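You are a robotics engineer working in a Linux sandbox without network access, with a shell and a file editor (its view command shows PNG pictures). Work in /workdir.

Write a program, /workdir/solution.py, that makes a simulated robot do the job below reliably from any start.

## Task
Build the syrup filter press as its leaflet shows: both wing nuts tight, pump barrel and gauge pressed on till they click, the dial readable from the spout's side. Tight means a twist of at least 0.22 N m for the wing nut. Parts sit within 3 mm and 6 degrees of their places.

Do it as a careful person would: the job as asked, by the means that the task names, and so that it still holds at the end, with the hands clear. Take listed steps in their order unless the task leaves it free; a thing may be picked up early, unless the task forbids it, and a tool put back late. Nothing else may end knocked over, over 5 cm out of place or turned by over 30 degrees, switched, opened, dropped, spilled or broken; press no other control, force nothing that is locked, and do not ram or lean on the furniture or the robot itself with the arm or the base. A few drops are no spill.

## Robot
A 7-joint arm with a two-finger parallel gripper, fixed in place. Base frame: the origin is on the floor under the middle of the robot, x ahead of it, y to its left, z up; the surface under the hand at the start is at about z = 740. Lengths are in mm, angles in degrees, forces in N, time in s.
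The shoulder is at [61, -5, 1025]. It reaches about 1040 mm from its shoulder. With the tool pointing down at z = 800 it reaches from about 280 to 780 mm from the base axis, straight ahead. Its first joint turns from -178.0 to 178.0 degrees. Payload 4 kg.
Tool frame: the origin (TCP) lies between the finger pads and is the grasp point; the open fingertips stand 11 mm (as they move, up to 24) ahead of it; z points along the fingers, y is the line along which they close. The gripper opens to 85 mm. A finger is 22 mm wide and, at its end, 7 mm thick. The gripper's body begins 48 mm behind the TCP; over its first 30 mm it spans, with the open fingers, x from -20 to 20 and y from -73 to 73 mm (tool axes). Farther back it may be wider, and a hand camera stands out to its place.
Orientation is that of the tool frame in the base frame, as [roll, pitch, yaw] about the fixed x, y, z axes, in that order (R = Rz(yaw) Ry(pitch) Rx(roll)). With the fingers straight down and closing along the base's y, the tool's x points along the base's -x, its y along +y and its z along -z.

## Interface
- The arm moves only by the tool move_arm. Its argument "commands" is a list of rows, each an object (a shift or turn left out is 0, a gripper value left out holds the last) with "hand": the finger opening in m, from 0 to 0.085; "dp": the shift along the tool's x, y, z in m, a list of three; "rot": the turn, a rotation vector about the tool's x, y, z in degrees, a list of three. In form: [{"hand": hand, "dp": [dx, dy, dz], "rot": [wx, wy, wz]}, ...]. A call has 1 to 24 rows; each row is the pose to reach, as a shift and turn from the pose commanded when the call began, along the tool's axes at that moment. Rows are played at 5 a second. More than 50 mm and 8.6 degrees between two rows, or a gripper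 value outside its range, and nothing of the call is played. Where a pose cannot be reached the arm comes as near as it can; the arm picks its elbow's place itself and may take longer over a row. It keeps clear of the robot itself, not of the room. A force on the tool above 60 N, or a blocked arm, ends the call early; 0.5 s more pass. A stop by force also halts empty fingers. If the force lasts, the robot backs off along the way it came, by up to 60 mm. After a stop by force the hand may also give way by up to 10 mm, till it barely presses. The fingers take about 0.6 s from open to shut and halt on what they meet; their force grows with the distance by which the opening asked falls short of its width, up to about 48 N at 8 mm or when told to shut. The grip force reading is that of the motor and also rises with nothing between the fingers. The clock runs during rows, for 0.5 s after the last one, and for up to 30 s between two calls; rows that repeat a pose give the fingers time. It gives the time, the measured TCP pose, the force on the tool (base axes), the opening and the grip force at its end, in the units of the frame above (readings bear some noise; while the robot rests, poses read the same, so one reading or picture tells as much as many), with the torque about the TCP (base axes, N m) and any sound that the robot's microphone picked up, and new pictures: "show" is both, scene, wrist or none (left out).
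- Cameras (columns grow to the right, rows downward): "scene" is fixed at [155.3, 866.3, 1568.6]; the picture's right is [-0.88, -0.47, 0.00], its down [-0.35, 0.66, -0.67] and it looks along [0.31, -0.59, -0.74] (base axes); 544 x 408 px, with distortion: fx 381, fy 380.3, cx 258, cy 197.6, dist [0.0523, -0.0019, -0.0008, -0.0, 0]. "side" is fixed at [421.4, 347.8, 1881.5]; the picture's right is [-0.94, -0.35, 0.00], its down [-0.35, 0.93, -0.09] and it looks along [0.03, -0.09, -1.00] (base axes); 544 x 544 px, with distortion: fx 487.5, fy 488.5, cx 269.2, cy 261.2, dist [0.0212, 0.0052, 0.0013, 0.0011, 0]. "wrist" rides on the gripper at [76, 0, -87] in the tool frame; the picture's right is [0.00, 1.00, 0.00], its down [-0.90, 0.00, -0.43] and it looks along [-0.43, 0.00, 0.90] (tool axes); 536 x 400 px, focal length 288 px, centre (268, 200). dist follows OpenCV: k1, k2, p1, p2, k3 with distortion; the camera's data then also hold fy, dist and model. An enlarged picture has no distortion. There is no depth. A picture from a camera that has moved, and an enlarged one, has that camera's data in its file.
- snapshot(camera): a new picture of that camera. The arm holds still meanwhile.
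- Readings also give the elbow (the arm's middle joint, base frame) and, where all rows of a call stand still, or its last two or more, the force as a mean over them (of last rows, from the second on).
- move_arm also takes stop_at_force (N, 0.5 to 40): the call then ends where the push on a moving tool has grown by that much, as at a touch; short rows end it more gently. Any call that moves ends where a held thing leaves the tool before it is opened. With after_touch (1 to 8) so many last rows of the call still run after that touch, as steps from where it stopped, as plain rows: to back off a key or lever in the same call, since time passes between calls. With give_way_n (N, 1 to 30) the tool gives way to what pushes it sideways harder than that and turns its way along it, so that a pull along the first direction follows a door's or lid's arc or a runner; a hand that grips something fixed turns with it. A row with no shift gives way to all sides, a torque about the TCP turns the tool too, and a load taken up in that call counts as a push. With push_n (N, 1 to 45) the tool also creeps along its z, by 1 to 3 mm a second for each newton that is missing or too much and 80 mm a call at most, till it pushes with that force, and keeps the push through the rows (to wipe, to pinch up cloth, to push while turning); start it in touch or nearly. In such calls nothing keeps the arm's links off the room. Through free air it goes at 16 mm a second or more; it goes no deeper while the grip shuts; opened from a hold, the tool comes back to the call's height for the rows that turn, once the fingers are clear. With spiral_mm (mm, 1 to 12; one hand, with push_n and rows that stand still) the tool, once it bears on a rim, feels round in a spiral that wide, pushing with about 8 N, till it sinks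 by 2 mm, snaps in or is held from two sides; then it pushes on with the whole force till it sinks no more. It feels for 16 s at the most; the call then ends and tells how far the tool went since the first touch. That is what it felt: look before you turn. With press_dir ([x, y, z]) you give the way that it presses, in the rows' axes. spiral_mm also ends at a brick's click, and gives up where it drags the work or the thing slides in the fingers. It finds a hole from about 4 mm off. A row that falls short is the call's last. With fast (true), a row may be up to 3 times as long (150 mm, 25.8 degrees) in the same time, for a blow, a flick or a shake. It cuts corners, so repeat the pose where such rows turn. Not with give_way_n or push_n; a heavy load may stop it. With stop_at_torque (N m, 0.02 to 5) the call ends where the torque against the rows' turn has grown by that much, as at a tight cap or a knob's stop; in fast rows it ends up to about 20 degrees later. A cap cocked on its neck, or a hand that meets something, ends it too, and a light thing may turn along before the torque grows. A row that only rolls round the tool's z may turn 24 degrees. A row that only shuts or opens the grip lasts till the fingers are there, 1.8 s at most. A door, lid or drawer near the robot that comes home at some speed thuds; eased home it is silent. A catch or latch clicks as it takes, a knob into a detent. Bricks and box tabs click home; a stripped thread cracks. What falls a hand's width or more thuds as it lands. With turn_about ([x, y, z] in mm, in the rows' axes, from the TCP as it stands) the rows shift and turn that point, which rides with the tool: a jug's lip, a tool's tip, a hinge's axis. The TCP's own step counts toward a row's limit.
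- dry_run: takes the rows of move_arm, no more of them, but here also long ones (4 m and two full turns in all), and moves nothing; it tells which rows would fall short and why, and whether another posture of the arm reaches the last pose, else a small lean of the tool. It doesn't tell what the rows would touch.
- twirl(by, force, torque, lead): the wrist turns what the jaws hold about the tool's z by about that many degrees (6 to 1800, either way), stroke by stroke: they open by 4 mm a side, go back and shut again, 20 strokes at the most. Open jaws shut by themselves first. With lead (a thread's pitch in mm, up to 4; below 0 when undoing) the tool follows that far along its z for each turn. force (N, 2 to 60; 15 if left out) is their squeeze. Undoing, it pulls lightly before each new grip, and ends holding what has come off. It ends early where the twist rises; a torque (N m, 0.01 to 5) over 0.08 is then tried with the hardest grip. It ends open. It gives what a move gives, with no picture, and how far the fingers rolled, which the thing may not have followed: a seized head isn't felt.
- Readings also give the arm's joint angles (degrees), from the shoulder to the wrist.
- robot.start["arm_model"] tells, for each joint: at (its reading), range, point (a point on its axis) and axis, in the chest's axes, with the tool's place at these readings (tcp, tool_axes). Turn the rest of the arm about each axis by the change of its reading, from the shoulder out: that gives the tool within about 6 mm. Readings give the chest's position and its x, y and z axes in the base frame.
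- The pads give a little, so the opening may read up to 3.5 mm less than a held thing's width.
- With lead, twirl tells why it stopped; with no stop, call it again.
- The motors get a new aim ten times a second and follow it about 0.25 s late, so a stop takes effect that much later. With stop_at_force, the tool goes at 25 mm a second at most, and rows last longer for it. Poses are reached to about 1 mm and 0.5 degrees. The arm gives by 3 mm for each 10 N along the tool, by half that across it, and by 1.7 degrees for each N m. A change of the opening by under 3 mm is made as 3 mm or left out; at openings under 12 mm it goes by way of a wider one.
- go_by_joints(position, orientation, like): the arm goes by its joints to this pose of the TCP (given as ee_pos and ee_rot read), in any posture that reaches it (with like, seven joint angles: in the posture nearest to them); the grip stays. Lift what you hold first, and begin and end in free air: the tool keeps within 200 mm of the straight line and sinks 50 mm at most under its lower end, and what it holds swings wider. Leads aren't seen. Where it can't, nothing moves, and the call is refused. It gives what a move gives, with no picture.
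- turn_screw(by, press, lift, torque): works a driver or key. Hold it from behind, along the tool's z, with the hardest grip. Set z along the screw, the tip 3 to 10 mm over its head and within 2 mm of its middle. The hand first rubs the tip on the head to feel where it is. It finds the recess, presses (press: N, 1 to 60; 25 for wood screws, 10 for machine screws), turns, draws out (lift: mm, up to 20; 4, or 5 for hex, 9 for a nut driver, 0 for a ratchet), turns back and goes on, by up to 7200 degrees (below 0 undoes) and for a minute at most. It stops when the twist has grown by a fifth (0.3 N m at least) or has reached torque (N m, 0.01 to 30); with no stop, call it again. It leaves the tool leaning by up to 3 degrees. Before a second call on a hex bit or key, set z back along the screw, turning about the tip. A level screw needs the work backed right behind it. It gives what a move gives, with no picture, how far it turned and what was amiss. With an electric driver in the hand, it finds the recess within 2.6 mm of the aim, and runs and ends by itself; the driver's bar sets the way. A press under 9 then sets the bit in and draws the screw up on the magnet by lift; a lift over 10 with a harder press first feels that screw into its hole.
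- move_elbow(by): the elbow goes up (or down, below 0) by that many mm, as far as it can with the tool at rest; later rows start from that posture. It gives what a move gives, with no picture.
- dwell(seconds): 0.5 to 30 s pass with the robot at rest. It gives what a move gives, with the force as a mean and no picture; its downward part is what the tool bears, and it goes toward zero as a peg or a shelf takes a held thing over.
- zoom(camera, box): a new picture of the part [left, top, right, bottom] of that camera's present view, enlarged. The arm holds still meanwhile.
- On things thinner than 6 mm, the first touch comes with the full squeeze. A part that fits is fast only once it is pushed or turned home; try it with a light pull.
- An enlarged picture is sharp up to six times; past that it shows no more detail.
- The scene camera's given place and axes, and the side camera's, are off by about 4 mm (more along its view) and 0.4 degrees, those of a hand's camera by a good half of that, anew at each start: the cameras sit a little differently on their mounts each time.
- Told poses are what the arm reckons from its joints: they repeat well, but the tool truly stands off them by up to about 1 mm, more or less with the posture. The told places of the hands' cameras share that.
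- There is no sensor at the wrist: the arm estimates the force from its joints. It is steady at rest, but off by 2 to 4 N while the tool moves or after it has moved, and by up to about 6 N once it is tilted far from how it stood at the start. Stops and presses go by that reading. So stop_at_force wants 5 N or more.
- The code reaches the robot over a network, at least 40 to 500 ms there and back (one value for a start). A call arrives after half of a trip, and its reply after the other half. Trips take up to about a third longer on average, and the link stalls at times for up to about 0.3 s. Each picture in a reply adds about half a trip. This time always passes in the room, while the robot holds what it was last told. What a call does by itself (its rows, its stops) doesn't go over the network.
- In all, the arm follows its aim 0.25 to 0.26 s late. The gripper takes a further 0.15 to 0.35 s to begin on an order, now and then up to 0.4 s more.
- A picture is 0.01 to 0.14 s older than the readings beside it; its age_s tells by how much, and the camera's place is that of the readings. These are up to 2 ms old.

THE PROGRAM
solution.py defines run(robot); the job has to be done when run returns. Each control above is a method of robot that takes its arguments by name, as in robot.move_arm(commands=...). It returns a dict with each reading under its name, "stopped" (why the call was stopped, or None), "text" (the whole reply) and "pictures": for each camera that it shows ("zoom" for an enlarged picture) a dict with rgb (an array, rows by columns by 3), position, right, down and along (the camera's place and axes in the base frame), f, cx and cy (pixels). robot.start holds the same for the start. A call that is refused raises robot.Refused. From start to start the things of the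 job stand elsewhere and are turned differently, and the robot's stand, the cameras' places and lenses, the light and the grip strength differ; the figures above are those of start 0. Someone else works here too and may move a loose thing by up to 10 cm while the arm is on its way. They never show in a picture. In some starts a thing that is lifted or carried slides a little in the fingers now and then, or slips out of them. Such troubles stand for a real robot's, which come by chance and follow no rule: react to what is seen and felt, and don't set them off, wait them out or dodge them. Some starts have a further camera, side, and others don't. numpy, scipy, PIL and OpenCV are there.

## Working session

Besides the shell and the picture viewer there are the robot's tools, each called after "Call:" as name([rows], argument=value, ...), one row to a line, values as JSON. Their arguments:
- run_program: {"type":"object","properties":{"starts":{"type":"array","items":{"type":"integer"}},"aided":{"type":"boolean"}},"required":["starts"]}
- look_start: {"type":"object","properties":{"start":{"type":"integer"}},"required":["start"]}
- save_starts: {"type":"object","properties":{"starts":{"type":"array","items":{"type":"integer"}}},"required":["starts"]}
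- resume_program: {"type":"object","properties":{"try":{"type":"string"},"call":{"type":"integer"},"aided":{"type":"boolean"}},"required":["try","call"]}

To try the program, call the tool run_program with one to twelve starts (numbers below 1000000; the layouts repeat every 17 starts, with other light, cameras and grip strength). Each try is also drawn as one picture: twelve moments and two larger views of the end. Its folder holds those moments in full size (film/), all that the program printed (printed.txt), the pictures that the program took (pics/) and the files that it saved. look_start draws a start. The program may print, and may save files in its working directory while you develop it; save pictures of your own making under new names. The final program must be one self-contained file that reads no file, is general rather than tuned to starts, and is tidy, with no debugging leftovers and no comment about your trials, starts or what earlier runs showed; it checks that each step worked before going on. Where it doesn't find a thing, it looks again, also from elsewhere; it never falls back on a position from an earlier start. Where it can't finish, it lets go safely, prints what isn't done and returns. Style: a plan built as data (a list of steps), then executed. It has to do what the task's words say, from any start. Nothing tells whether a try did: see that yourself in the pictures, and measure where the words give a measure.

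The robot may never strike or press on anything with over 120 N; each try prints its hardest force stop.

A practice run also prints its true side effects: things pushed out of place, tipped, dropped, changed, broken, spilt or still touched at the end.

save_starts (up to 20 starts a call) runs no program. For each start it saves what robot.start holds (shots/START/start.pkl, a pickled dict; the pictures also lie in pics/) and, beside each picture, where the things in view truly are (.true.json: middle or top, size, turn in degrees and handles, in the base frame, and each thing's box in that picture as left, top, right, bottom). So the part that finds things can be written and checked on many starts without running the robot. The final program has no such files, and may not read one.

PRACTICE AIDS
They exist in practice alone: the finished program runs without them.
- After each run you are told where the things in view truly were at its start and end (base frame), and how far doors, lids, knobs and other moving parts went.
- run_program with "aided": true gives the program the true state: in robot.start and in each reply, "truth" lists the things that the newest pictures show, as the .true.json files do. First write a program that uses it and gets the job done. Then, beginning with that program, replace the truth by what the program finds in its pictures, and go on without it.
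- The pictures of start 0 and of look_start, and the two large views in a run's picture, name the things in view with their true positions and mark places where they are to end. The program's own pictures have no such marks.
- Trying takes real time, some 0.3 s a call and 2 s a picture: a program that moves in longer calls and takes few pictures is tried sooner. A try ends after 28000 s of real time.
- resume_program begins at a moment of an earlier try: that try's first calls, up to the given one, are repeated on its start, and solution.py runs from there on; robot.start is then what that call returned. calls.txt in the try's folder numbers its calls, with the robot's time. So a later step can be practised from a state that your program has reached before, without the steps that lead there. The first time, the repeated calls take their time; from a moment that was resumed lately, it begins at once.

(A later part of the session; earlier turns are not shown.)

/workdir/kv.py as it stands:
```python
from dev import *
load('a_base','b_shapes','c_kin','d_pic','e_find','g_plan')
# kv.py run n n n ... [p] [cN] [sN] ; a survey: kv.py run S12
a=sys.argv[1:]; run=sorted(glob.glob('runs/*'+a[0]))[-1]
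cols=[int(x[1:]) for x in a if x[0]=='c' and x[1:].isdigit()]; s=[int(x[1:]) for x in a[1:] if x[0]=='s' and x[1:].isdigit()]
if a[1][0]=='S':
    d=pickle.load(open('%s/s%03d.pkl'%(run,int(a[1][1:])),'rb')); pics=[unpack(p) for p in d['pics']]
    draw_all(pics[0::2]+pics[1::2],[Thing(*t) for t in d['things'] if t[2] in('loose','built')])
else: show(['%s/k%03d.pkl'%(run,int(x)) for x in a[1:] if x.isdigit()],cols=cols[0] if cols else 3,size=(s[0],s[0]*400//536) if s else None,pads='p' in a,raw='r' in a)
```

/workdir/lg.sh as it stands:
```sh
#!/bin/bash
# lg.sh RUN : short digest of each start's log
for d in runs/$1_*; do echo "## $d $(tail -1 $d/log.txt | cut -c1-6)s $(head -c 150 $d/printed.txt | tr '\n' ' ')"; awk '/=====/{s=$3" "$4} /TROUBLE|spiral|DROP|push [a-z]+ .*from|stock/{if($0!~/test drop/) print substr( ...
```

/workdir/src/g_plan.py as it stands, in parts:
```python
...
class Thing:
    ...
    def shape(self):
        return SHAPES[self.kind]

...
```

Call:
run_program(starts=[51,52,53,54,55,56,57,58,59,60,61,62])

```text
start 51: the program ran to its end; ended at 1596 s after 839 calls; force stops 0; side effects: none; picture: runs/022_start51/film.png
truly, at the start (base frame, mm): filter press stand middle [541.0, 213.0, 809.0], turned -4.0 degrees; filter pad middle [428.0, 647.0, 760.0], turned 0.0 degrees; open frame middle [361.0, 69.0, 764.0], turned -8.0 degrees; filter pad middle [428.0, 559.0, 760.0], turned 0.0 degrees; waffle plate middle [393.0, -110.0, 764.0], turned 7.0 degrees; filter pad middle [428.0, 471.0, 760.0], turned 0.0 degrees; open frame middle [566.0, -205.0, 757.0], turned -31.0 degrees; filter pad middle [428.0, 383.0, 760.0], turned 0.0 degrees; head plate middle [383.0, -23.0, 771.0], turned 7.0 degrees;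 pump plunger middle [616.0, -47.0, 792.0], turned 84.0 degrees; wing nut middle [576.0, 612.0, 755.0], turned -111.0 degrees; wing nut middle [558.0, 405.0, 757.0], turned -90.0 degrees; pump barrel middle [517.0, -88.0, 762.0], turned -88.0 degrees; pressure gauge middle [504.0, 63.0, 760.0], turned -83.0 degrees; filter press leaflet middle [770.0, 207.0, 873.0], turned -94.0 degrees; press plate tray middle [430.0, -61.0, 750.0], turned -83.0 degrees
truly, at the end (base frame, mm): filter press stand middle [541.0, 213.0, 809.0], turned -4.0 degrees; filter pad middle [540.0, 212.0, 843.0], turned -4.0 degrees; open frame middle [541.0, 212.0, 835.0], turned -4.0 degrees; filter pad middle [541.0, 214.0, 809.0], turned -4.0 degrees; waffle plate middle [542.0, 213.0, 818.0], turned -4.0 degrees; filter pad middle [542.0, 212.0, 826.0], turned -4.0 degrees; open frame middle [541.0, 212.0, 801.0], turned -4.0 degrees; filter pad middle [541.0, 212.0, 792.0], turned -4.0 degrees; head plate middle [541.0, 212.0, 859.0], turned -4.0 degrees; pump plunger middle [520.0, 214.0, 931.0], turned 132.0 degrees; wing nut middle [607.0, 209.0, 873.0], turned 176.0 degrees; wing nut middle [475.0, 217.0, 873.0], turned -146.0 degrees; pump barrel middle [520.0, 214.0, 902.0], turned -168.0 degrees; pressure gauge middle [564.0, 211.0, 876.0], turned -4.0 degrees; filter press leaflet middle [770.0, 207.0, 873.0], turned -94.0 degrees; filter pad tray middle [470.0, 515.0, 749.0], turned -90.0 degrees
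The filter press is built.

start 52: the program ran to its end; ended at 1933 s after 791 calls; force stops 0; side effects: none; picture: runs/022_start52/film.png
truly, at the start (base frame, mm): filter press stand middle [434.0, 187.0, 809.0], turned 158.0 degrees; filter pad middle [378.0, 597.0, 760.0], turned 0.0 degrees; open frame middle [378.0, 27.0, 764.0], turned 0.0 degrees; filter pad middle [378.0, 509.0, 760.0], turned 0.0 degrees; waffle plate middle [378.0, -149.0, 764.0], turned 0.0 degrees; filter pad middle [378.0, 421.0, 760.0], turned 0.0 degrees; open frame middle [432.0, -257.0, 761.0], turned -22.0 degrees; filter pad middle [378.0, 333.0, 760.0], turned 0.0 degrees; head plate middle [378.0, -61.0, 771.0], turned 0.0 degrees; pump plunger middle [566.0, -181.0, 792.0], turned -87.0 degrees; wing nut middle [526.0, 481.0, 755.0], turned -95.0 degrees; wing nut middle [510.0, 328.0, 755.0], turned 122.0 degrees; pump barrel middle [582.0, -92.0, 756.0], turned 13.0 degrees; pressure gauge middle [494.0, -21.0, 760.0], turned -170.0 degrees; filter pad tray middle [420.0, 465.0, 749.0], turned -90.0 degrees
truly, at the end (base frame, mm): filter press stand middle [434.0, 187.0, 809.0], turned 158.0 degrees; filter pad middle [433.0, 188.0, 843.0], turned -22.0 degrees; open frame middle [435.0, 187.0, 835.0], turned -22.0 degrees; filter pad middle [434.0, 187.0, 826.0], turned -22.0 degrees; waffle plate middle [433.0, 187.0, 818.0], turned -22.0 degrees; filter pad middle [434.0, 187.0, 792.0], turned -21.0 degrees; open frame middle [434.0, 187.0, 801.0], turned -21.0 degrees; filter pad middle [435.0, 187.0, 809.0], turned -22.0 degrees; head plate middle [434.0, 187.0, 859.0], turned 159.0 degrees; pump plunger middle [454.0, 180.0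, 931.0], turned -71.0 degrees; wing nut middle [495.0, 162.0, 873.0], turned -162.0 degrees; wing nut middle [372.0, 211.0, 873.0], turned 61.0 degrees; pump barrel middle [453.0, 180.0, 902.0], turned 21.0 degrees; pressure gauge middle [412.0, 196.0, 876.0], turned 158.0 degrees; filter press leaflet middle [709.0, 202.0, 873.0], turned -87.0 degrees; press plate tray middle [420.0, -105.0, 750.0], turned -90.0 degrees
The filter press is built.

start 53: the program ran to its end; ended at 1752 s after 809 calls; force stops 0; side effects: none; picture: runs/022_start53/film.png
truly, at the start (base frame, mm): filter press stand middle [492.0, 177.0, 809.0], turned -92.0 degrees; filter pad middle [428.0, 597.0, 760.0], turned 0.0 degrees; open frame middle [379.0, 19.0, 764.0], turned -1.0 degrees; filter pad middle [428.0, 509.0, 760.0], turned 0.0 degrees; waffle plate middle [376.0, -157.0, 764.0], turned -1.0 degrees; filter pad middle [428.0, 421.0, 760.0], turned 0.0 degrees; open frame middle [481.0, -274.0, 761.0], turned 13.0 degrees; filter pad middle [428.0, 333.0, 760.0], turned 0.0 degrees; head plate middle [377.0, -69.0, 771.0], turned -1.0 degrees; pump plunger middle [635.0, -138.0, 792.0], turned 60.0 degrees; wing nut middle [575.0, 498.0, 755.0], turned -49.0 degrees; wing nut middle [558.0, 355.0, 757.0], turned -90.0 degrees; pump barrel middle [502.0, -153.0, 762.0], turned 95.0 degrees; pressure gauge middle [508.0, -35.0, 760.0], turned -115.0 degrees; filter pad tray middle [470.0, 465.0, 749.0], turned -90.0 degrees
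truly, at the end (base frame, mm): filter press stand middle [493.0, 177.0, 809.0], turned -92.0 degrees; filter pad middle [492.0, 178.0, 826.0], turned -92.0 degrees; open frame middle [492.0, 178.0, 835.0], turned 88.0 degrees; filter pad middle [492.0, 178.0, 843.0], turned -93.0 degrees; waffle plate middle [492.0, 177.0, 818.0], turned 87.0 degrees; filter pad middle [493.0, 177.0, 809.0], turned -92.0 degrees; open frame middle [493.0, 178.0, 801.0], turned 88.0 degrees; filter pad middle [493.0, 177.0, 792.0], turned -93.0 degrees; head plate middle [492.0, 178.0, 859.0], turned -92.0 degrees; pump plunger middle [493.0, 199.0, 931.0], turned 62.0 degrees; wing nut middle [496.0, 243.0, 873.0], turned 14.0 degrees; wing nut middle [490.0, 111.0, 873.0], turned -177.0 degrees; pump barrel middle [493.0, 199.0, 902.0], turned -148.0 degrees; pressure gauge middle [491.0, 155.0, 876.0], turned -96.0 degrees; filter press leaflet middle [745.0, 225.0, 873.0], turned -87.0 degrees; press plate tray middle [418.0, -114.0, 750.0], turned -91.0 degrees
The filter press is built.

start 54: the program ran to its end; ended at 1642 s after 765 calls; force stops 0; side effects: none; picture: runs/022_start54/film.png
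truly, at the start (base frame, mm): filter press stand middle [365.0, 502.0, 809.0], turned -123.0 degrees; filter pad middle [22.0, 725.0, 760.0], turned 45.0 degrees; open frame middle [425.0, 310.0, 764.0], turned 44.0 degrees; filter pad middle [84.0, 663.0, 760.0], turned 45.0 degrees; waffle plate middle [548.0, 183.0, 764.0], turned 44.0 degrees; filter pad middle [146.0, 600.0, 760.0], turned 45.0 degrees; open frame middle [586.0, 88.0, 763.0], turned -142.0 degrees; filter pad middle [208.0, 538.0, 760.0], turned 45.0 degrees; head plate middle [486.0, 247.0, 771.0], turned 44.0 degrees; pump plunger middle [672.0, 279.0, 799.0], turned 122.0 degrees; wing nut middle [253.0, 795.0, 749.0], turned 29.0 degrees; wing nut middle [285.0, 646.0, 757.0], turned -45.0 degrees; pump barrel middle [714.0, 337.0, 756.0], turned -51.0 degrees; pressure gauge middle [559.0, 374.0, 760.0], turned -73.0 degrees; filter pad tray middle [145.0, 661.0, 749.0], turned -45.0 degrees
truly, at the end (base frame, mm): filter press stand middle [365.0, 502.0, 809.0], turned -123.0 degrees; filter pad middle [366.0, 501.0, 826.0], turned 57.0 degrees; open frame middle [364.0, 503.0, 835.0], turned 57.0 degrees; filter pad middle [365.0, 501.0, 843.0], turned 57.0 degrees; waffle plate middle [364.0, 502.0, 818.0], turned 57.0 degrees; filter pad middle [364.0, 502.0, 809.0], turned 57.0 degrees; open frame middle [366.0, 503.0, 801.0], turned -122.0 degrees; filter pad middle [365.0, 503.0, 792.0], turned 58.0 degrees; head plate middle [365.0, 501.0, 859.0], turned -123.0 degrees; pump plunger middle [376.0, 520.0, 931.0], turned 126.0 degrees; wing nut middle [401.0, 557.0, 873.0], turned 111.0 degrees; wing nut middle [329.0, 446.0, 873.0], turned -108.0 degrees; pump barrel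 middle [377.0, 519.0, 902.0], turned -146.0 degrees; pressure gauge middle [353.0, 482.0, 876.0], turned -122.0 degrees; filter press leaflet middle [563.0, 653.0, 873.0], turned -50.0 degrees; filter pad tray middle [145.0, 661.0, 749.0], turned -45.0 degrees
The filter press is built.

start 55: the program ran to its end; ended at 1608 s after 811 calls; force stops 0; side effects: none; picture: runs/022_start55/film.png
truly, at the start (base frame, mm): filter press stand middle [383.0, 489.0, 809.0], turned -113.0 degrees; filter pad middle [22.0, 725.0, 760.0], turned 45.0 degrees; open frame middle [415.0, 312.0, 764.0], turned 47.0 degrees; filter pad middle [84.0, 663.0, 760.0], turned 45.0 degrees; waffle plate middle [545.0, 193.0, 764.0], turned 47.0 degrees; filter pad middle [146.0, 600.0, 760.0], turned 45.0 degrees; open frame middle [660.0, 191.0, 762.0], turned -136.0 degrees; filter pad middle [208.0, 538.0, 760.0], turned 45.0 degrees; head plate middle [480.0, 253.0, 771.0], turned 47.0 degrees; pump plunger middle [641.0, 408.0, 792.0], turned -105.0 degrees; wing nut middle [234.0, 808.0, 749.0], turned 57.0 degrees; wing nut middle [285.0, 646.0, 757.0], turned -45.0 degrees; pump barrel middle [710.0, 343.0, 756.0], turned -157.0 degrees; pressure gauge middle [516.0, 397.0, 760.0], turned -43.0 degrees; press plate tray middle [541.0, 254.0, 750.0], turned -43.0 degrees
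truly, at the end (base frame, mm): filter press stand middle [383.0, 489.0, 809.0], turned -113.0 degrees; filter pad middle [383.0, 489.0, 792.0], turned -113.0 degrees; open frame middle [382.0, 489.0, 835.0], turned 67.0 degrees; filter pad middle [383.0, 489.0, 843.0], turned 68.0 degrees; waffle plate middle [383.0, 490.0, 818.0], turned 67.0 degrees; filter pad middle [383.0, 490.0, 809.0], turned 67.0 degrees; open frame middle [382.0, 490.0, 801.0], turned -113.0 degrees; filter pad middle [383.0, 490.0, 826.0], turned 68.0 degrees; head plate middle [384.0, 489.0, 859.0], turned -113.0 degrees; pump plunger middle [392.0, 509.0, 931.0], turned -75.0 degrees; wing nut middle [358.0, 428.0, 873.0], turned 96.0 degrees; wing nut middle [408.0, 550.0, 873.0], turned -91.0 degrees; pump barrel middle [392.0, 509.0, 902.0], turned -155.0 degrees; pressure gauge middle [375.0, 468.0, 876.0], turned -111.0 degrees; filter press leaflet middle [521.0, 690.0, 873.0], turned -46.0 degrees; filter pad tray middle [145.0, 661.0, 749.0], turned -45.0 degrees
The filter press is built.

start 56: the program ran to its end; ended at 5135 s after 1646 calls; force stops 0; side effects: none; picture: runs/022_start56/film.png
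truly, at the start (base frame, mm): filter press stand middle [369.0, 394.0, 809.0], turned -136.0 degrees; filter pad middle [33.0, 664.0, 760.0], turned 40.0 degrees; open frame middle [418.0, 265.0, 764.0], turned 41.0 degrees; filter pad middle [90.0, 597.0, 760.0], turned 40.0 degrees; waffle plate middle [533.0, 132.0, 764.0], turned 41.0 degrees; filter pad middle [147.0, 529.0, 760.0], turned 40.0 degrees; open frame middle [576.0, -2.0, 758.0], turned -125.0 degrees; filter pad middle [204.0, 462.0, 760.0], turned 40.0 degrees; head plate middle [476.0, 199.0, 771.0], turned 41.0 degrees; pump plunger middle [682.0, 303.0, 792.0], turned -53.0 degrees; wing nut middle [227.0, 670.0, 755.0], turned 31.0 degrees; wing nut middle [289.0, 563.0, 757.0], turned -50.0 degrees; pump barrel middle [591.0, 275.0, 762.0], turned -141.0 degrees; pressure gauge middle [631.0, 122.0, 760.0], turned -179.0 degrees; press plate tray middle [536.0, 193.0, 750.0], turned -49.0 degrees
truly, at the end (base frame, mm): filter press stand middle [369.0, 394.0, 809.0], turned -136.0 degrees; filter pad middle [369.0, 395.0, 792.0], turned 44.0 degrees; open frame middle [418.0, 265.0, 764.0], turned 41.0 degrees; filter pad middle [90.0, 597.0, 760.0], turned 40.0 degrees; waffle plate middle [370.0, 394.0, 818.0], turned 43.0 degrees; filter pad middle [369.0, 392.0, 809.0], turned 44.0 degrees; open frame middle [369.0, 395.0, 801.0], turned -136.0 degrees; filter pad middle [367.0, 394.0, 826.0], turned 43.0 degrees; head plate middle [476.0, 199.0, 771.0], turned 41.0 degrees; pump plunger middle [682.0, 303.0, 792.0], turned -53.0 degrees; wing nut middle [224.0, 669.0, 755.0], turned 30.0 degrees; wing nut middle [289.0, 563.0, 757.0], turned -50.0 degrees; pump barrel middle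 [591.0, 275.0, 763.0], turned -141.0 degrees; pressure gauge middle [631.0, 122.0, 760.0], turned -179.0 degrees; filter press leaflet middle [524.0, 621.0, 873.0], turned -53.0 degrees; filter pad tray middle [151.0, 590.0, 749.0], turned -50.0 degrees
Stopped, as the stand was not found. Not done: third pad, second frame, fourth pad, head plate, first wing nut, second wing nut, gauge, pump barrel, plunger.

start 57: the program ran to its end; ended at 2202 s after 1084 calls; force stops 0; side effects: none; picture: runs/022_start57/film.png
truly, at the start (base frame, mm): filter press stand middle [481.0, 81.0, 809.0], turned -83.0 degrees; filter pad middle [428.0, 497.0, 760.0], turned 0.0 degrees; open frame middle [430.0, -85.0, 764.0], turned 0.0 degrees; filter pad middle [428.0, 409.0, 760.0], turned 0.0 degrees; waffle plate middle [430.0, -261.0, 764.0], turned 0.0 degrees; filter pad middle [428.0, 321.0, 760.0], turned 0.0 degrees; open frame middle [528.0, -378.0, 760.0], turned -1.0 degrees; filter pad middle [428.0, 233.0, 760.0], turned 0.0 degrees; head plate middle [430.0, -173.0, 771.0], turned 0.0 degrees; pump plunger middle [647.0, -143.0, 792.0], turned -167.0 degrees; wing nut middle [565.0, 399.0, 755.0], turned 106.0 degrees; wing nut middle [558.0, 230.0, 755.0], turned 32.0 degrees; pump barrel middle [580.0, -263.0, 786.0], turned 163.0 degrees; pressure gauge middle [560.0, -78.0, 760.0], turned -142.0 degrees; press plate tray middle [472.0, -218.0, 750.0], turned -90.0 degrees; filter press leaflet middle [755.0, 116.0, 873.0], turned -83.0 degrees
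truly, at the end (base frame, mm): filter press stand middle [481.0, 81.0, 809.0], turned -83.0 degrees; filter pad middle [482.0, 81.0, 792.0], turned -83.0 degrees; open frame middle [482.0, 82.0, 835.0], turned 96.0 degrees; filter pad middle [482.0, 82.0, 843.0], turned -83.0 degrees; waffle plate middle [482.0, 82.0, 818.0], turned 96.0 degrees; filter pad middle [481.0, 81.0, 809.0], turned -83.0 degrees; open frame middle [482.0, 81.0, 801.0], turned 96.0 degrees; filter pad middle [483.0, 80.0, 826.0], turned -83.0 degrees; head plate middle [481.0, 82.0, 859.0], turned -84.0 degrees; pump plunger middle [479.0, 103.0, 931.0], turned -160.0 degrees; wing nut middle [474.0, 147.0, 873.0], turned 75.0 degrees; wing nut middle [489.0, 16.0, 873.0], turned -66.0 degrees; pump barrel middle [479.0, 103.0, 902.0], turned -127.0 degrees; pressure gauge middle [483.0, 59.0, 876.0], turned -82.0 degrees; filter press leaflet middle [755.0, 116.0, 873.0], turned -83.0 degrees; filter pad tray middle [470.0, 365.0, 749.0], turned -90.0 degrees
The filter press is built.

start 58: the program ran to its end; ended at 3454 s after 1465 calls; force stops 0; side effects: none; picture: runs/022_start58/film.png
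truly, at the start (base frame, mm): filter press stand middle [279.0, 462.0, 809.0], turned -35.0 degrees; filter pad middle [-49.0, 725.0, 760.0], turned 45.0 degrees; open frame middle [339.0, 276.0, 764.0], turned 51.0 degrees; filter pad middle [13.0, 663.0, 760.0], turned 45.0 degrees; waffle plate middle [475.0, 164.0, 764.0], turned 51.0 degrees; filter pad middle [76.0, 600.0, 760.0], turned 45.0 degrees; open frame middle [606.0, 145.0, 760.0], turned -141.0 degrees; filter pad middle [138.0, 538.0, 760.0], turned 45.0 degrees; head plate middle [407.0, 220.0, 771.0], turned 51.0 degrees; pump plunger middle [545.0, 291.0, 798.0], turned -141.0 degrees; wing nut middle [171.0, 761.0, 750.0], turned -140.0 degrees; wing nut middle [148.0, 678.0, 755.0], turned 118.0 degrees; pump barrel middle [568.0, 405.0, 756.0], turned -171.0 degrees; pressure gauge middle [434.0, 366.0, 760.0], turned -39.0 degrees; press plate tray middle [467.0, 225.0, 750.0], turned -39.0 degrees
truly, at the end (base frame, mm): filter press stand middle [279.0, 462.0, 809.0], turned -35.0 degrees; filter pad middle [279.0, 462.0, 809.0], turned -35.0 degrees; open frame middle [279.0, 462.0, 835.0], turned 146.0 degrees; filter pad middle [279.0, 462.0, 792.0], turned -35.0 degrees; waffle plate middle [279.0, 461.0, 818.0], turned 145.0 degrees; filter pad middle [279.0, 461.0, 843.0], turned -35.0 degrees; open frame middle [279.0, 462.0, 801.0], turned 145.0 degrees; filter pad middle [280.0, 461.0, 826.0], turned -34.0 degrees; head plate middle [279.0, 461.0, 859.0], turned -35.0 degrees; pump plunger middle [262.0, 472.0, 931.0], turned -132.0 degrees; wing nut middle [333.0, 424.0, 873.0], turned -168.0 degrees; wing nut middle [225.0, 500.0, 873.0], turned -113.0 degrees; pump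 barrel middle [262.0, 473.0, 902.0], turned 101.0 degrees; pressure gauge middle [298.0, 448.0, 876.0], turned -33.0 degrees; filter press leaflet middle [429.0, 669.0, 873.0], turned -44.0 degrees; filter pad tray middle [73.0, 663.0, 749.0], turned -45.0 degrees
The filter press is built.

start 59: the program ran to its end; ended at 1620 s after 749 calls; force stops 0; side effects: none; picture: runs/022_start59/film.png
truly, at the start (base frame, mm): filter press stand middle [261.0, 471.0, 809.0], turned -130.0 degrees; filter pad middle [-49.0, 725.0, 760.0], turned 45.0 degrees; open frame middle [346.0, 315.0, 764.0], turned 45.0 degrees; filter pad middle [13.0, 663.0, 760.0], turned 45.0 degrees; waffle plate middle [470.0, 191.0, 764.0], turned 45.0 degrees; filter pad middle [76.0, 600.0, 760.0], turned 45.0 degrees; open frame middle [572.0, 154.0, 764.0], turned -132.0 degrees; filter pad middle [138.0, 538.0, 760.0], turned 45.0 degrees; head plate middle [373.0, 208.0, 771.0], turned -127.0 degrees; pump plunger middle [461.0, 301.0, 798.0], turned -64.0 degrees; wing nut middle [161.0, 733.0, 755.0], turned 29.0 degrees; wing nut middle [214.0, 646.0, 757.0], turned -45.0 degrees; pump barrel middle [610.0, 363.0, 756.0], turned 38.0 degrees; pressure gauge middle [450.0, 395.0, 760.0], turned -45.0 degrees; press plate tray middle [469.0, 252.0, 750.0], turned -45.0 degrees
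truly, at the end (base frame, mm): filter press stand middle [262.0, 471.0, 809.0], turned -130.0 degrees; filter pad middle [262.0, 472.0, 826.0], turned 51.0 degrees; open frame middle [262.0, 471.0, 835.0], turned 50.0 degrees; filter pad middle [262.0, 471.0, 809.0], turned 50.0 degrees; waffle plate middle [262.0, 471.0, 818.0], turned 50.0 degrees; filter pad middle [261.0, 471.0, 843.0], turned 51.0 degrees; open frame middle [262.0, 471.0, 801.0], turned -130.0 degrees; filter pad middle [262.0, 472.0, 792.0], turned 50.0 degrees; head plate middle [262.0, 472.0, 859.0], turned -129.0 degrees; pump plunger middle [275.0, 489.0, 931.0], turned -14.0 degrees; wing nut middle [304.0, 521.0, 873.0], turned 19.0 degrees; wing nut middle [220.0, 420.0, 873.0], turned -105.0 degrees; pump barrel middle [275.0, 488.0, 902.0], turned 67.0 degrees; pressure gauge middle [247.0, 454.0, 876.0], turned -128.0 degrees; filter press leaflet middle [487.0, 640.0, 873.0], turned -52.0 degrees; press plate tray middle [469.0, 252.0, 750.0], turned -45.0 degrees
The filter press is built.

start 60: the program ran to its end; ended at 2273 s after 958 calls; force stops 0; side effects: none; picture: runs/022_start60/film.png
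truly, at the start (base frame, mm): filter press stand middle [395.0, 430.0, 809.0], turned 18.0 degrees; filter pad middle [22.0, 654.0, 760.0], turned 45.0 degrees; open frame middle [419.0, 240.0, 764.0], turned 47.0 degrees; filter pad middle [84.0, 592.0, 760.0], turned 45.0 degrees; waffle plate middle [547.0, 119.0, 764.0], turned 47.0 degrees; filter pad middle [146.0, 530.0, 760.0], turned 45.0 degrees; open frame middle [589.0, -16.0, 758.0], turned 63.0 degrees; filter pad middle [209.0, 467.0, 760.0], turned 45.0 degrees; head plate middle [483.0, 180.0, 771.0], turned 47.0 degrees; pump plunger middle [619.0, 219.0, 798.0], turned -162.0 degrees; wing nut middle [161.0, 694.0, 755.0], turned 160.0 degrees; wing nut middle [312.0, 553.0, 755.0], turned 16.0 degrees; pump barrel middle [655.0, 340.0, 756.0], turned 89.0 degrees; pressure gauge middle [697.0, 155.0, 760.0], turned 175.0 degrees; filter pad tray middle [145.0, 590.0, 749.0], turned -45.0 degrees
truly, at the end (base frame, mm): filter press stand middle [395.0, 430.0, 809.0], turned 18.0 degrees; filter pad middle [395.0, 431.0, 843.0], turned 19.0 degrees; open frame middle [395.0, 431.0, 835.0], turned 19.0 degrees; filter pad middle [395.0, 431.0, 792.0], turned 18.0 degrees; waffle plate middle [393.0, 431.0, 818.0], turned 18.0 degrees; filter pad middle [393.0, 430.0, 826.0], turned 18.0 degrees; open frame middle [395.0, 431.0, 801.0], turned -161.0 degrees; filter pad middle [395.0, 430.0, 809.0], turned 18.0 degrees; head plate middle [396.0, 430.0, 859.0], turned 18.0 degrees; pump plunger middle [376.0, 424.0, 931.0], turned -143.0 degrees; wing nut middle [457.0, 451.0, 873.0], turned 86.0 degrees; wing nut middle [332.0, 409.0, 873.0], turned 64.0 degrees; pump barrel middle [376.0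, 423.0, 902.0], turned -42.0 degrees; pressure gauge middle [418.0, 437.0, 876.0], turned 19.0 degrees; filter press leaflet middle [547.0, 599.0, 873.0], turned -47.0 degrees; filter pad tray middle [145.0, 591.0, 749.0], turned -45.0 degrees
The filter press is built.

start 61: the program ran to its end; ended at 1730 s after 841 calls; force stops 0; side effects: none; picture: runs/022_start61/film.png
truly, at the start (base frame, mm): filter press stand middle [508.0, 187.0, 809.0], turned -89.0 degrees; filter pad middle [428.0, 597.0, 760.0], turned 0.0 degrees; open frame middle [424.0, 26.0, 764.0], turned 0.0 degrees; filter pad middle [428.0, 509.0, 760.0], turned 0.0 degrees; waffle plate middle [423.0, -150.0, 764.0], turned 0.0 degrees; filter pad middle [428.0, 421.0, 760.0], turned 0.0 degrees; open frame middle [350.0, -250.0, 761.0], turned 155.0 degrees; filter pad middle [428.0, 333.0, 760.0], turned 0.0 degrees; head plate middle [424.0, -62.0, 771.0], turned 0.0 degrees; pump plunger middle [575.0, -144.0, 798.0], turned 13.0 degrees; wing nut middle [645.0, 466.0, 749.0], turned 142.0 degrees; wing nut middle [558.0, 355.0, 757.0], turned -90.0 degrees; pump barrel middle [644.0, -121.0, 756.0], turned -143.0 degrees; pressure gauge middle [554.0, 8.0, 760.0], turned -90.0 degrees; press plate tray middle [465.0, -107.0, 750.0], turned -90.0 degrees; filter press leaflet middle [720.0, 203.0, 873.0], turned -90.0 degrees
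truly, at the end (base frame, mm): filter press stand middle [509.0, 187.0, 809.0], turned -89.0 degrees; filter pad middle [508.0, 187.0, 826.0], turned -89.0 degrees; open frame middle [508.0, 187.0, 835.0], turned 91.0 degrees; filter pad middle [509.0, 187.0, 792.0], turned -88.0 degrees; waffle plate middle [509.0, 186.0, 818.0], turned 92.0 degrees; filter pad middle [509.0, 188.0, 843.0], turned -89.0 degrees; open frame middle [510.0, 187.0, 801.0], turned -89.0 degrees; filter pad middle [508.0, 187.0, 809.0], turned -89.0 degrees; head plate middle [509.0, 186.0, 859.0], turned -89.0 degrees; pump plunger middle [509.0, 208.0, 931.0], turned 15.0 degrees; wing nut middle [508.0, 253.0, 873.0], turned 122.0 degrees; wing nut middle [510.0, 121.0, 873.0], turned -167.0 degrees; pump barrel middle [509.0, 207.0, 902.0], turned -148.0 degrees; pressure gauge middle [510.0, 163.0, 876.0], turned -89.0 degrees; filter press leaflet middle [720.0, 203.0, 873.0], turned -90.0 degrees; press plate tray middle [465.0, -107.0, 750.0], turned -90.0 degrees
The filter press is built.

start 62: the program ran to its end; ended at 3365 s after 1456 calls; force stops 0; side effects: none; picture: runs/022_start62/film.png
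truly, at the start (base frame, mm): filter press stand middle [406.0, 236.0, 809.0], turned -90.0 degrees; filter pad middle [378.0, 647.0, 760.0], turned 0.0 degrees; open frame middle [322.0, 50.0, 764.0], turned 10.0 degrees; filter pad middle [378.0, 559.0, 760.0], turned 0.0 degrees; waffle plate middle [337.0, -156.0, 764.0], turned 142.0 degrees; filter pad middle [378.0, 471.0, 760.0], turned 0.0 degrees; open frame middle [529.0, -219.0, 756.0], turned -74.0 degrees; filter pad middle [378.0, 383.0, 760.0], turned 0.0 degrees; head plate middle [337.0, -36.0, 771.0], turned 10.0 degrees; pump plunger middle [596.0, -40.0, 792.0], turned 20.0 degrees; wing nut middle [523.0, 514.0, 755.0], turned 104.0 degrees; wing nut middle [503.0, 438.0, 755.0], turned -86.0 degrees; pump barrel middle [456.0, 4.0, 762.0], turned 54.0 degrees; pressure gauge middle [462.0, 70.0, 760.0], turned 35.0 degrees; filter press leaflet middle [679.0, 263.0, 873.0], turned -87.0 degrees; press plate tray middle [386.0, -73.0, 750.0], turned -80.0 degrees
truly, at the end (base frame, mm): filter press stand middle [406.0, 236.0, 809.0], turned -90.0 degrees; filter pad middle [378.0, 647.0, 760.0], turned 0.0 degrees; open frame middle [322.0, 50.0, 764.0], turned 10.0 degrees; filter pad middle [406.0, 236.0, 792.0], turned -90.0 degrees; waffle plate middle [337.0, -156.0, 764.0], turned 142.0 degrees; filter pad middle [378.0, 471.0, 760.0], turned 0.0 degrees; open frame middle [529.0, -219.0, 756.0], turned -74.0 degrees; filter pad middle [378.0, 383.0, 760.0], turned 0.0 degrees; head plate middle [337.0, -36.0, 771.0], turned 10.0 degrees; pump plunger middle [596.0, -40.0, 792.0], turned 20.0 degrees; wing nut middle [524.0, 512.0, 755.0], turned 104.0 degrees; wing nut middle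 [504.0, 435.0, 755.0], turned -86.0 degrees; pump barrel middle [456.0, 4.0, 762.0], turned 54.0 degrees; pressure gauge middle [462.0, 70.0, 760.0], turned 35.0 degrees; filter pad tray middle [420.0, 515.0, 749.0], turned -90.0 degrees
Stopped, as the frame was not found. Not done: first frame, second pad, waffle plate, third pad, second frame, fourth pad, head plate, first wing nut, second wing nut, gauge, pump barrel, plunger.
```

```bash
cd /workdir; ./lg.sh 022 7 | cut -c1-120; grep -c "left the tool" runs/022_*/log.txt | sed 's/runs.022_start//;s/.log.txt//' | paste -sd' '
```

```text
## runs/022_start51  1595 s The filter press is built. 
   29 stock s1 [] @
  246 spiral it sank and bears again, or is h [-0.8 1.2 6.5] [1.3 0.6 0.7] @second pad
  432 TROUBLE the arm was stopped: stopped in row 5: the held thing left the tool; the commanded pose is now t @fourth p
  526 spiral it sank and bears again, or is h [-0.9 0.6 5.6] [2.5 0.5 3.7] @fourth pad
  618 TROUBLE the arm was stopped: stopped in row 4: the held thing left the tool; the commanded pose is now t @first wi
## runs/022_start52  1931 s The filter press is built. 
   39 stock s1 [] @
  321 spiral it sank and bears again, or is h [0.9 -1.2 0.9] [-0.2 0.0 2.4] @second pad
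  391 spiral it sank and bears again, or is h [-1.9 -1.3 4.3] [-0.2 0.3 -0.9] @waffle plate
  833 spiral it sank and bears again, or is h [-1.5 -0.4 5.6] [-1.4 0.0 -0.6] @first wing
## runs/022_start53  1750 s The filter press is built. 
   33 stock s1 [] @
 1403 spiral it sank and bears again, or is h [0.3 -3.9 7.0] [-0.6 0.3 1.2] @gauge 
 1413 spiral it sank and bears again, or is h [-0.5 0.1 6.6] [1.7 -0.6 2.2] @gauge 
 1423 spiral it sank and bears again, or is h [-0.1 0.4 6.5] [-1.1 0.9 1.5] @gauge 
 1432 spiral it sank and bears again, or is h [0.1 0.4 6.5] [1.0 1.4 0.6] @gauge 
 1432 TROUBLE the gauge does not slide down @gauge 
## runs/022_start54  1641 s The filter press is built. 
   29 stock s1 [] @
  166 spiral it sank and bears again, or is h [2.6 0.8 -0.6] [-2.7 0.3 2.3] @first frame
  276 spiral it sank and bears again, or is h [0.8 -2.1 4.4] [-2.4 0.6 -0.9] @waffle plate
  388 spiral it sank and bears again, or is h [0.7 -0.1 -1.2] [-2.3 0.1 2.6] @second frame
  568 spiral it sank and bears again, or is h [-0.8 -0.5 5.6] [-2.8 -0.5 1.7] @first wing
## runs/022_start55  1606 s The filter press is built. 
   28 stock s1 [] @
  185 stock s17 [] @first frame
  289 spiral it sank and bears again, or is h [1.2 -0.2 5.9] [-0.5 -0.8 1.6] @second pad
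  341 spiral it sank and bears again, or is h [1.0 -0.2 4.3] [1.0 -1.6 -0.4] @waffle plate
  389 spiral it sank and bears again, or is h [-0.4 1.1 0.8] [0.3 -1.1 0.9] @third pad
  542 spiral it sank and bears again, or is h [1.2 -1.1 3.2] [0.5 1.0 -2.0] @head plate
## runs/022_start56  5134 s Stopped, as the stand was not found. Not done: third pad, second frame, fourth pad, head pla
   29 stock s1 [] @
  153 spiral it sank and bears again, or is h [0.4 -0.2 0.0] [-0.9 -1.2 2.3] @first frame
  206 spiral it sank and bears again, or is h [0.4 -2.4 5.1] [-1.0 -0.6 1.6] @second pad
  268 spiral it sank and bears again, or is h [1.9 -0.9 3.7] [-1.9 -1.1 -0.8] @waffle plate
  318 spiral it sank and bears again, or is h [-2.8 1.2 1.2] [-1.5 -2.3 2.4] @third pad
  405 stock s51 ['pad'] @third pad
  540 stock s58 ['pad'] @third pad
## runs/022_start57  2200 s The filter press is built. 
   35 stock s1 [] @
  243 spiral it sank and bears again, or is h [-0.3 -0.3 5.9] [-1.0 -0.7 2.3] @second pad
  358 TROUBLE the arm was stopped: stopped in row 6: the held thing left the tool; the commanded pose is now t @third pa
  706 TROUBLE the nut is not where it was @first wing
 1274 TROUBLE the arm was stopped: stopped in row 3: the held thing left the tool; the commanded pose is now t @second w
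 1552 TROUBLE the arm was stopped: stopped in row 5: the held thing left the tool; the commanded pose is now t @second w
 1613 TROUBLE the nut slipped out of the fingers @second wing
## runs/022_start58  3453 s The filter press is built. 
   35 stock s1 [] @
  629 push nut -1.00 [-0.7 0.8 0.0] 30 from [185.4 743.0 778.0] slant 15.00 @first wing
 1173 TROUBLE the nut slipped out of the fingers @second wing
 2215 TROUBLE the pump barrel does not stay in its place @pump barrel
 2754 TROUBLE the pump barrel does not stay in its place @pump barrel
 3106 TROUBLE the arm was stopped: stopped in row 5: the held thing left the tool; the commanded pose is now t @pump bar
 3135 TROUBLE the barrel is not where it was @pump barrel
## runs/022_start59  1619 s The filter press is built. 
   33 stock s1 [] @
  404 spiral it sank and bears again, or is h [1.0 0.2 -1.1] [1.1 -3.6 0.7] @second frame
  900 TROUBLE the arm was stopped on its way: stopped in row 1: the held thing left the tool; the commanded po @second w
## runs/022_start60  2271 s The filter press is built. 
   35 stock s1 [] @
  330 spiral it sank and bears again, or is h [-1.5 -1.3 4.1] [-0.5 -0.9 -2.1] @waffle plate
  518 spiral it sank and bears again, or is h [-0.4 1.7 0.0] [-1.2 -0.7 1.3] @fourth pad
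 1704 TROUBLE the arm was stopped: stopped in row 5: the held thing left the tool; the commanded pose is now t @pump bar
 1941 TROUBLE the arm was stopped: stopped in row 4: the held thing left the tool; the commanded pose is now t @pump bar
## runs/022_start61  1729 s The filter press is built. 
   31 stock s1 [] @
  310 spiral  [1.1 -1.4 4.2] [-5.4 -0.4 4.8] @waffle plate
  489 spiral it sank and bears again, or is h [-1.7 0.7 6.1] [-1.5 -0.3 1.3] @fourth pad
  919 TROUBLE the fingers missed the nut @second wing
 1010 TROUBLE the nut slipped out of the fingers @second wing
 1067 spiral it sank and bears again, or is h [1.5 2.5 5.0] [-1.9 0.1 0.9] @second wing
## runs/022_start62  3363 s Stopped, as the frame was not found. Not done: first frame, second pad, waffle plate, third 
   28 stock s1 ['plate tray'] @
  175 stock s17 ['plate tray'] @first frame
  264 stock s24 ['plate tray'] @first frame
  338 TROUBLE the frame was not found @first frame
  416 stock s37 ['frame', 'plate tray'] @first frame
  529 stock s44 ['frame', 'plate tray'] @first frame
  611 TROUBLE the frame was not found @first frame
51:5 52:1 53:1 54:2 55:1 56:0 57:8 58:3 59:5 60:5 61:1 62:0
```

```bash
cd /workdir && export OMP_NUM_THREADS=1; awk '$1>=285 && $1<=440' runs/022_start56/log.txt | grep -v "tray\|CHECK" | cut -c1-110 | head -40; echo; awk '$1<=200' runs/022_start62/log.txt | grep  "frame\|stock\|tray" | cut -c1-100 | uniq | head -40
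```

```text
  286 measure pad 0.72 [0.3 -0.1 -0.7] [-0.6 0.1 -0.1] k40
  286 grip pad 58.00 True slant 0.22 [0.1 0.0 20.0]
  288 measure pad 0.92 [-0.1 -0.1 0.6] [0.4 -0.2 0.1] k41
  292 at grip None [-0.3 0.1 1.4] [-1.0 -1.2 1.3] room 1.15
  295 gripped 58.10 47.60 [-1.1 -1.3 1.5]
  296 held pad 0.92 [-0.1 -0.2 0.1] [-0.5 0.1 0.0] k42
  301 measure stand 0.49 [2.0 -2.4 1.3] [-0.0 -0.1 -0.1] k43
  304 held pad 0.91 [0.1 -0.0 -0.1] [-0.4 -0.2 -0.0] k44
  308 over [0.0 0.4 2.8] [0.4 0.1 0.1] [-1.3 -0.8 0.5]
  310 slide TOUCH [-0.2 0.7 35.7] [-1.5 -0.6 1.1]
  318 spiral it sank and bears again, or is h [-2.8 1.2 1.2] [-1.5 -2.3 2.4]
  320 slide None [0.2 0.4 1.3] [-2.2 -1.9 8.7]
  327 search pad 0.90 [341.7 411.1 777.3] 89.19 k45 k46
  330   gone stand 0.39 [370.3 393.0 809.0]
  330   gone pad 0.48 [343.4 409.3 777.3]
  330 search stand 0.04 [368.6 394.0 740.6] 0.10
  330 search pad 0.09 [344.0 408.6 777.7] 84.26
  330 search stand 0.04 [368.6 394.0 740.6] 0.10
  330 search pad 0.09 [344.0 408.6 777.7] 84.26
  338 search stand 0.02 [368.5 394.5 740.8] 0.06
  338 search pad 0.09 [344.1 408.7 777.7] 84.25
  338 search stand 0.02 [368.5 394.5 740.8] 0.06
  338 search pad 0.09 [344.1 408.7 777.7] 84.25
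  338 search pad 0.03 [344.9 410.4 777.3] 90.41 k47 k48
  359 search stand 0.07 [369.2 394.1 740.3] 0.07
  359 search pad 0.03 [347.7 407.9 777.2] 84.96
  359 search stand 0.07 [369.2 394.1 740.3] 0.07
  359 search pad 0.03 [347.7 407.9 777.2] 84.96
  367 search stand 0.07 [369.4 394.0 740.8] 0.11
  367 search pad 0.02 [349.9 415.5 780.5] 88.60
  367 search stand 0.07 [369.4 394.0 740.8] 0.11
  367 search pad 0.02 [349.9 415.5 780.5] 88.60
  367 search pad 0.01 [348.2 404.4 779.9] 84.32 k49 k50
  405 search stand 0.13 [368.8 395.0 741.2] 0.17
  405 search pad 0.01 [342.5 409.2 778.0] 85.18
  405 search pad 0.01 [342.5 409.2 778.0] 85.18
  405 search pad 0.01 [342.5 409.2 778.0] 85.18
  405 stock s51 ['pad']
  436   gone stand 0.37 [368.8 395.0 809.0]
  436 search stand 0.03 [369.1 395.0 740.6] 0.11

   28 search frame 0.61 [529.6 -217.7 749.0] 7.24
   28 search frame 0.12 [283.0 784.9 810.6] 60.22
   28 search pad tray 0.34 [419.0 512.6 739.8] 0.02
   28 search plate tray 0.02 [377.8 -208.9 740.1] 0.01
   28 search frame 0.12 [283.0 784.9 810.6] 60.22
   28 search plate tray 0.02 [377.8 -208.9 740.1] 0.01
   28 search frame 0.10 [282.0 785.8 810.6] 59.56
   28 search plate tray 0.04 [310.3 -90.6 740.0] 0.00
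   28 stock s1 ['plate tray']
   63 search plate tray 0.02 [564.7 594.4 740.0] 0.00
   65   tray 0.32 [-0.0 0.7 0.0]
  110 search plate tray 0.00 [650.6 571.9 740.0] 0.00
  112   tray 0.46 [0.3 -3.7 -0.1]
  112 ===== first frame
  122   gone frame 0.01 [282.4 791.0 813.6]
  122 search frame 0.00 [281.5 786.0 810.8] 58.58
  122 search plate tray 0.00 [650.8 566.3 740.0] 0.00
  122 search frame 0.00 [281.5 786.0 810.8] 58.58
  122 search plate tray 0.00 [650.8 566.3 740.0] 0.00
  125 search frame 0.00 [281.6 787.1 810.7] 60.24
  125 search plate tray 0.00 [650.9 566.5 740.0] 0.00
  125 search frame 0.00 [281.6 787.1 810.7] 60.24
  125 search plate tray 0.00 [650.9 566.5 740.0] 0.00
  125 search frame 0.00 [281.4 783.4 810.2] 64.00 k11 k12
  137 search frame 0.52 [267.4 765.0 815.9] 58.24
  137 search plate tray 0.02 [230.7 814.7 740.0] 0.01
  141 search frame 0.09 [322.3 765.1 814.4] 58.36 k13 k14
  153 search frame 0.00 [268.0 768.4 816.7] 54.72
  153 search plate tray 0.00 [380.6 -24.2 740.0] 0.00
  153 search frame 0.00 [268.0 768.4 816.7] 54.72
  153 search plate tray 0.00 [380.6 -24.2 740.0] 0.00
  155 search frame 0.09 [165.4 583.9 810.7] 53.10
  155 search plate tray 0.00 [380.6 -24.2 740.0] 0.00
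  155 search frame 0.09 [165.4 583.9 810.7] 53.10
  155 search plate tray 0.00 [380.6 -24.2 740.0] 0.00
  155 search frame 0.00 [267.3 767.9 816.2] 54.13 k15 k16
  175 search frame 0.12 [380.8 756.3 811.1] 53.39
  175 search plate tray 0.04 [322.5 -92.6 740.0] 0.00
  175 search frame 0.12 [380.8 756.3 811.1] 53.39
  175 search plate tray 0.04 [322.5 -92.6 740.0] 0.00
```

```bash
cd /workdir && export OMP_NUM_THREADS=1; python3 kv.py 022_start56 43 45 46 47 c4 s400; cp v/m.png v/m1.png; python3 kv.py 022_start62 S1; python3 -c "
import cv2,numpy as np
a=cv2.imread('v/m1.png'); b=cv2.imread('v/m.png'); b=cv2.resize(b,(a.shape[1],b.shape[0]*a.shape[1]//b.shape[1]),interpolation=cv2.INTER_AREA)
cv2.imwrite('v/m1.png',np.vstack([a,b]))"; head -22 runs/022_start62/log.txt | cut -c1-70 | paste - -
```

```text
    3 mount [73.4 0.9 -87.5] [-19.9 -20.0 88.4]	   28 search stand 0.54 [406.2 236.1 739.2] 0.03
   28 search pad 0.76 [378.1 647.3 758.7] 0.40	   28 search pad 0.75 [377.7 471.4 758.6] 2.14
   28 search pad 0.75 [377.9 559.6 758.8] 3.39	   28 search pad 0.72 [378.2 383.7 758.7] 0.89
   28 search leaflet 0.61 [678.7 263.1 740.1] 0.04	   28 search head 0.22 [620.7 631.3 817.7] 122.04
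   28 search waffle 0.29 [331.8 -157.1 753.8] 31.63	   28 search frame 0.61 [529.6 -217.7 749.0] 7.24
   28 search frame 0.12 [283.0 784.9 810.6] 60.22	   28 search plunger 0.59 [597.2 -39.3 741.9] 0.43
   28 search barrel 0.45 [424.1 27.5 761.4] 89.93	   28 search gauge 0.47 [462.0 71.4 746.5] 2.51
   28 search nut 0.66 [514.9 440.1 753.3] 90.81	   28 search nut 0.65 [511.9 511.9 755.4] 87.15
   28 search pad tray 0.34 [419.0 512.6 739.8] 0.02	   28 search plate tray 0.02 [377.8 -208.9 740.1] 0.01
   28 search head 0.22 [620.7 631.3 817.7] 122.04	   28 search waffle 0.29 [331.7 -157.0 753.7] 31.63
   28 search frame 0.12 [283.0 784.9 810.6] 60.22	   28 search plate tray 0.02 [377.8 -208.9 740.1] 0.01
```

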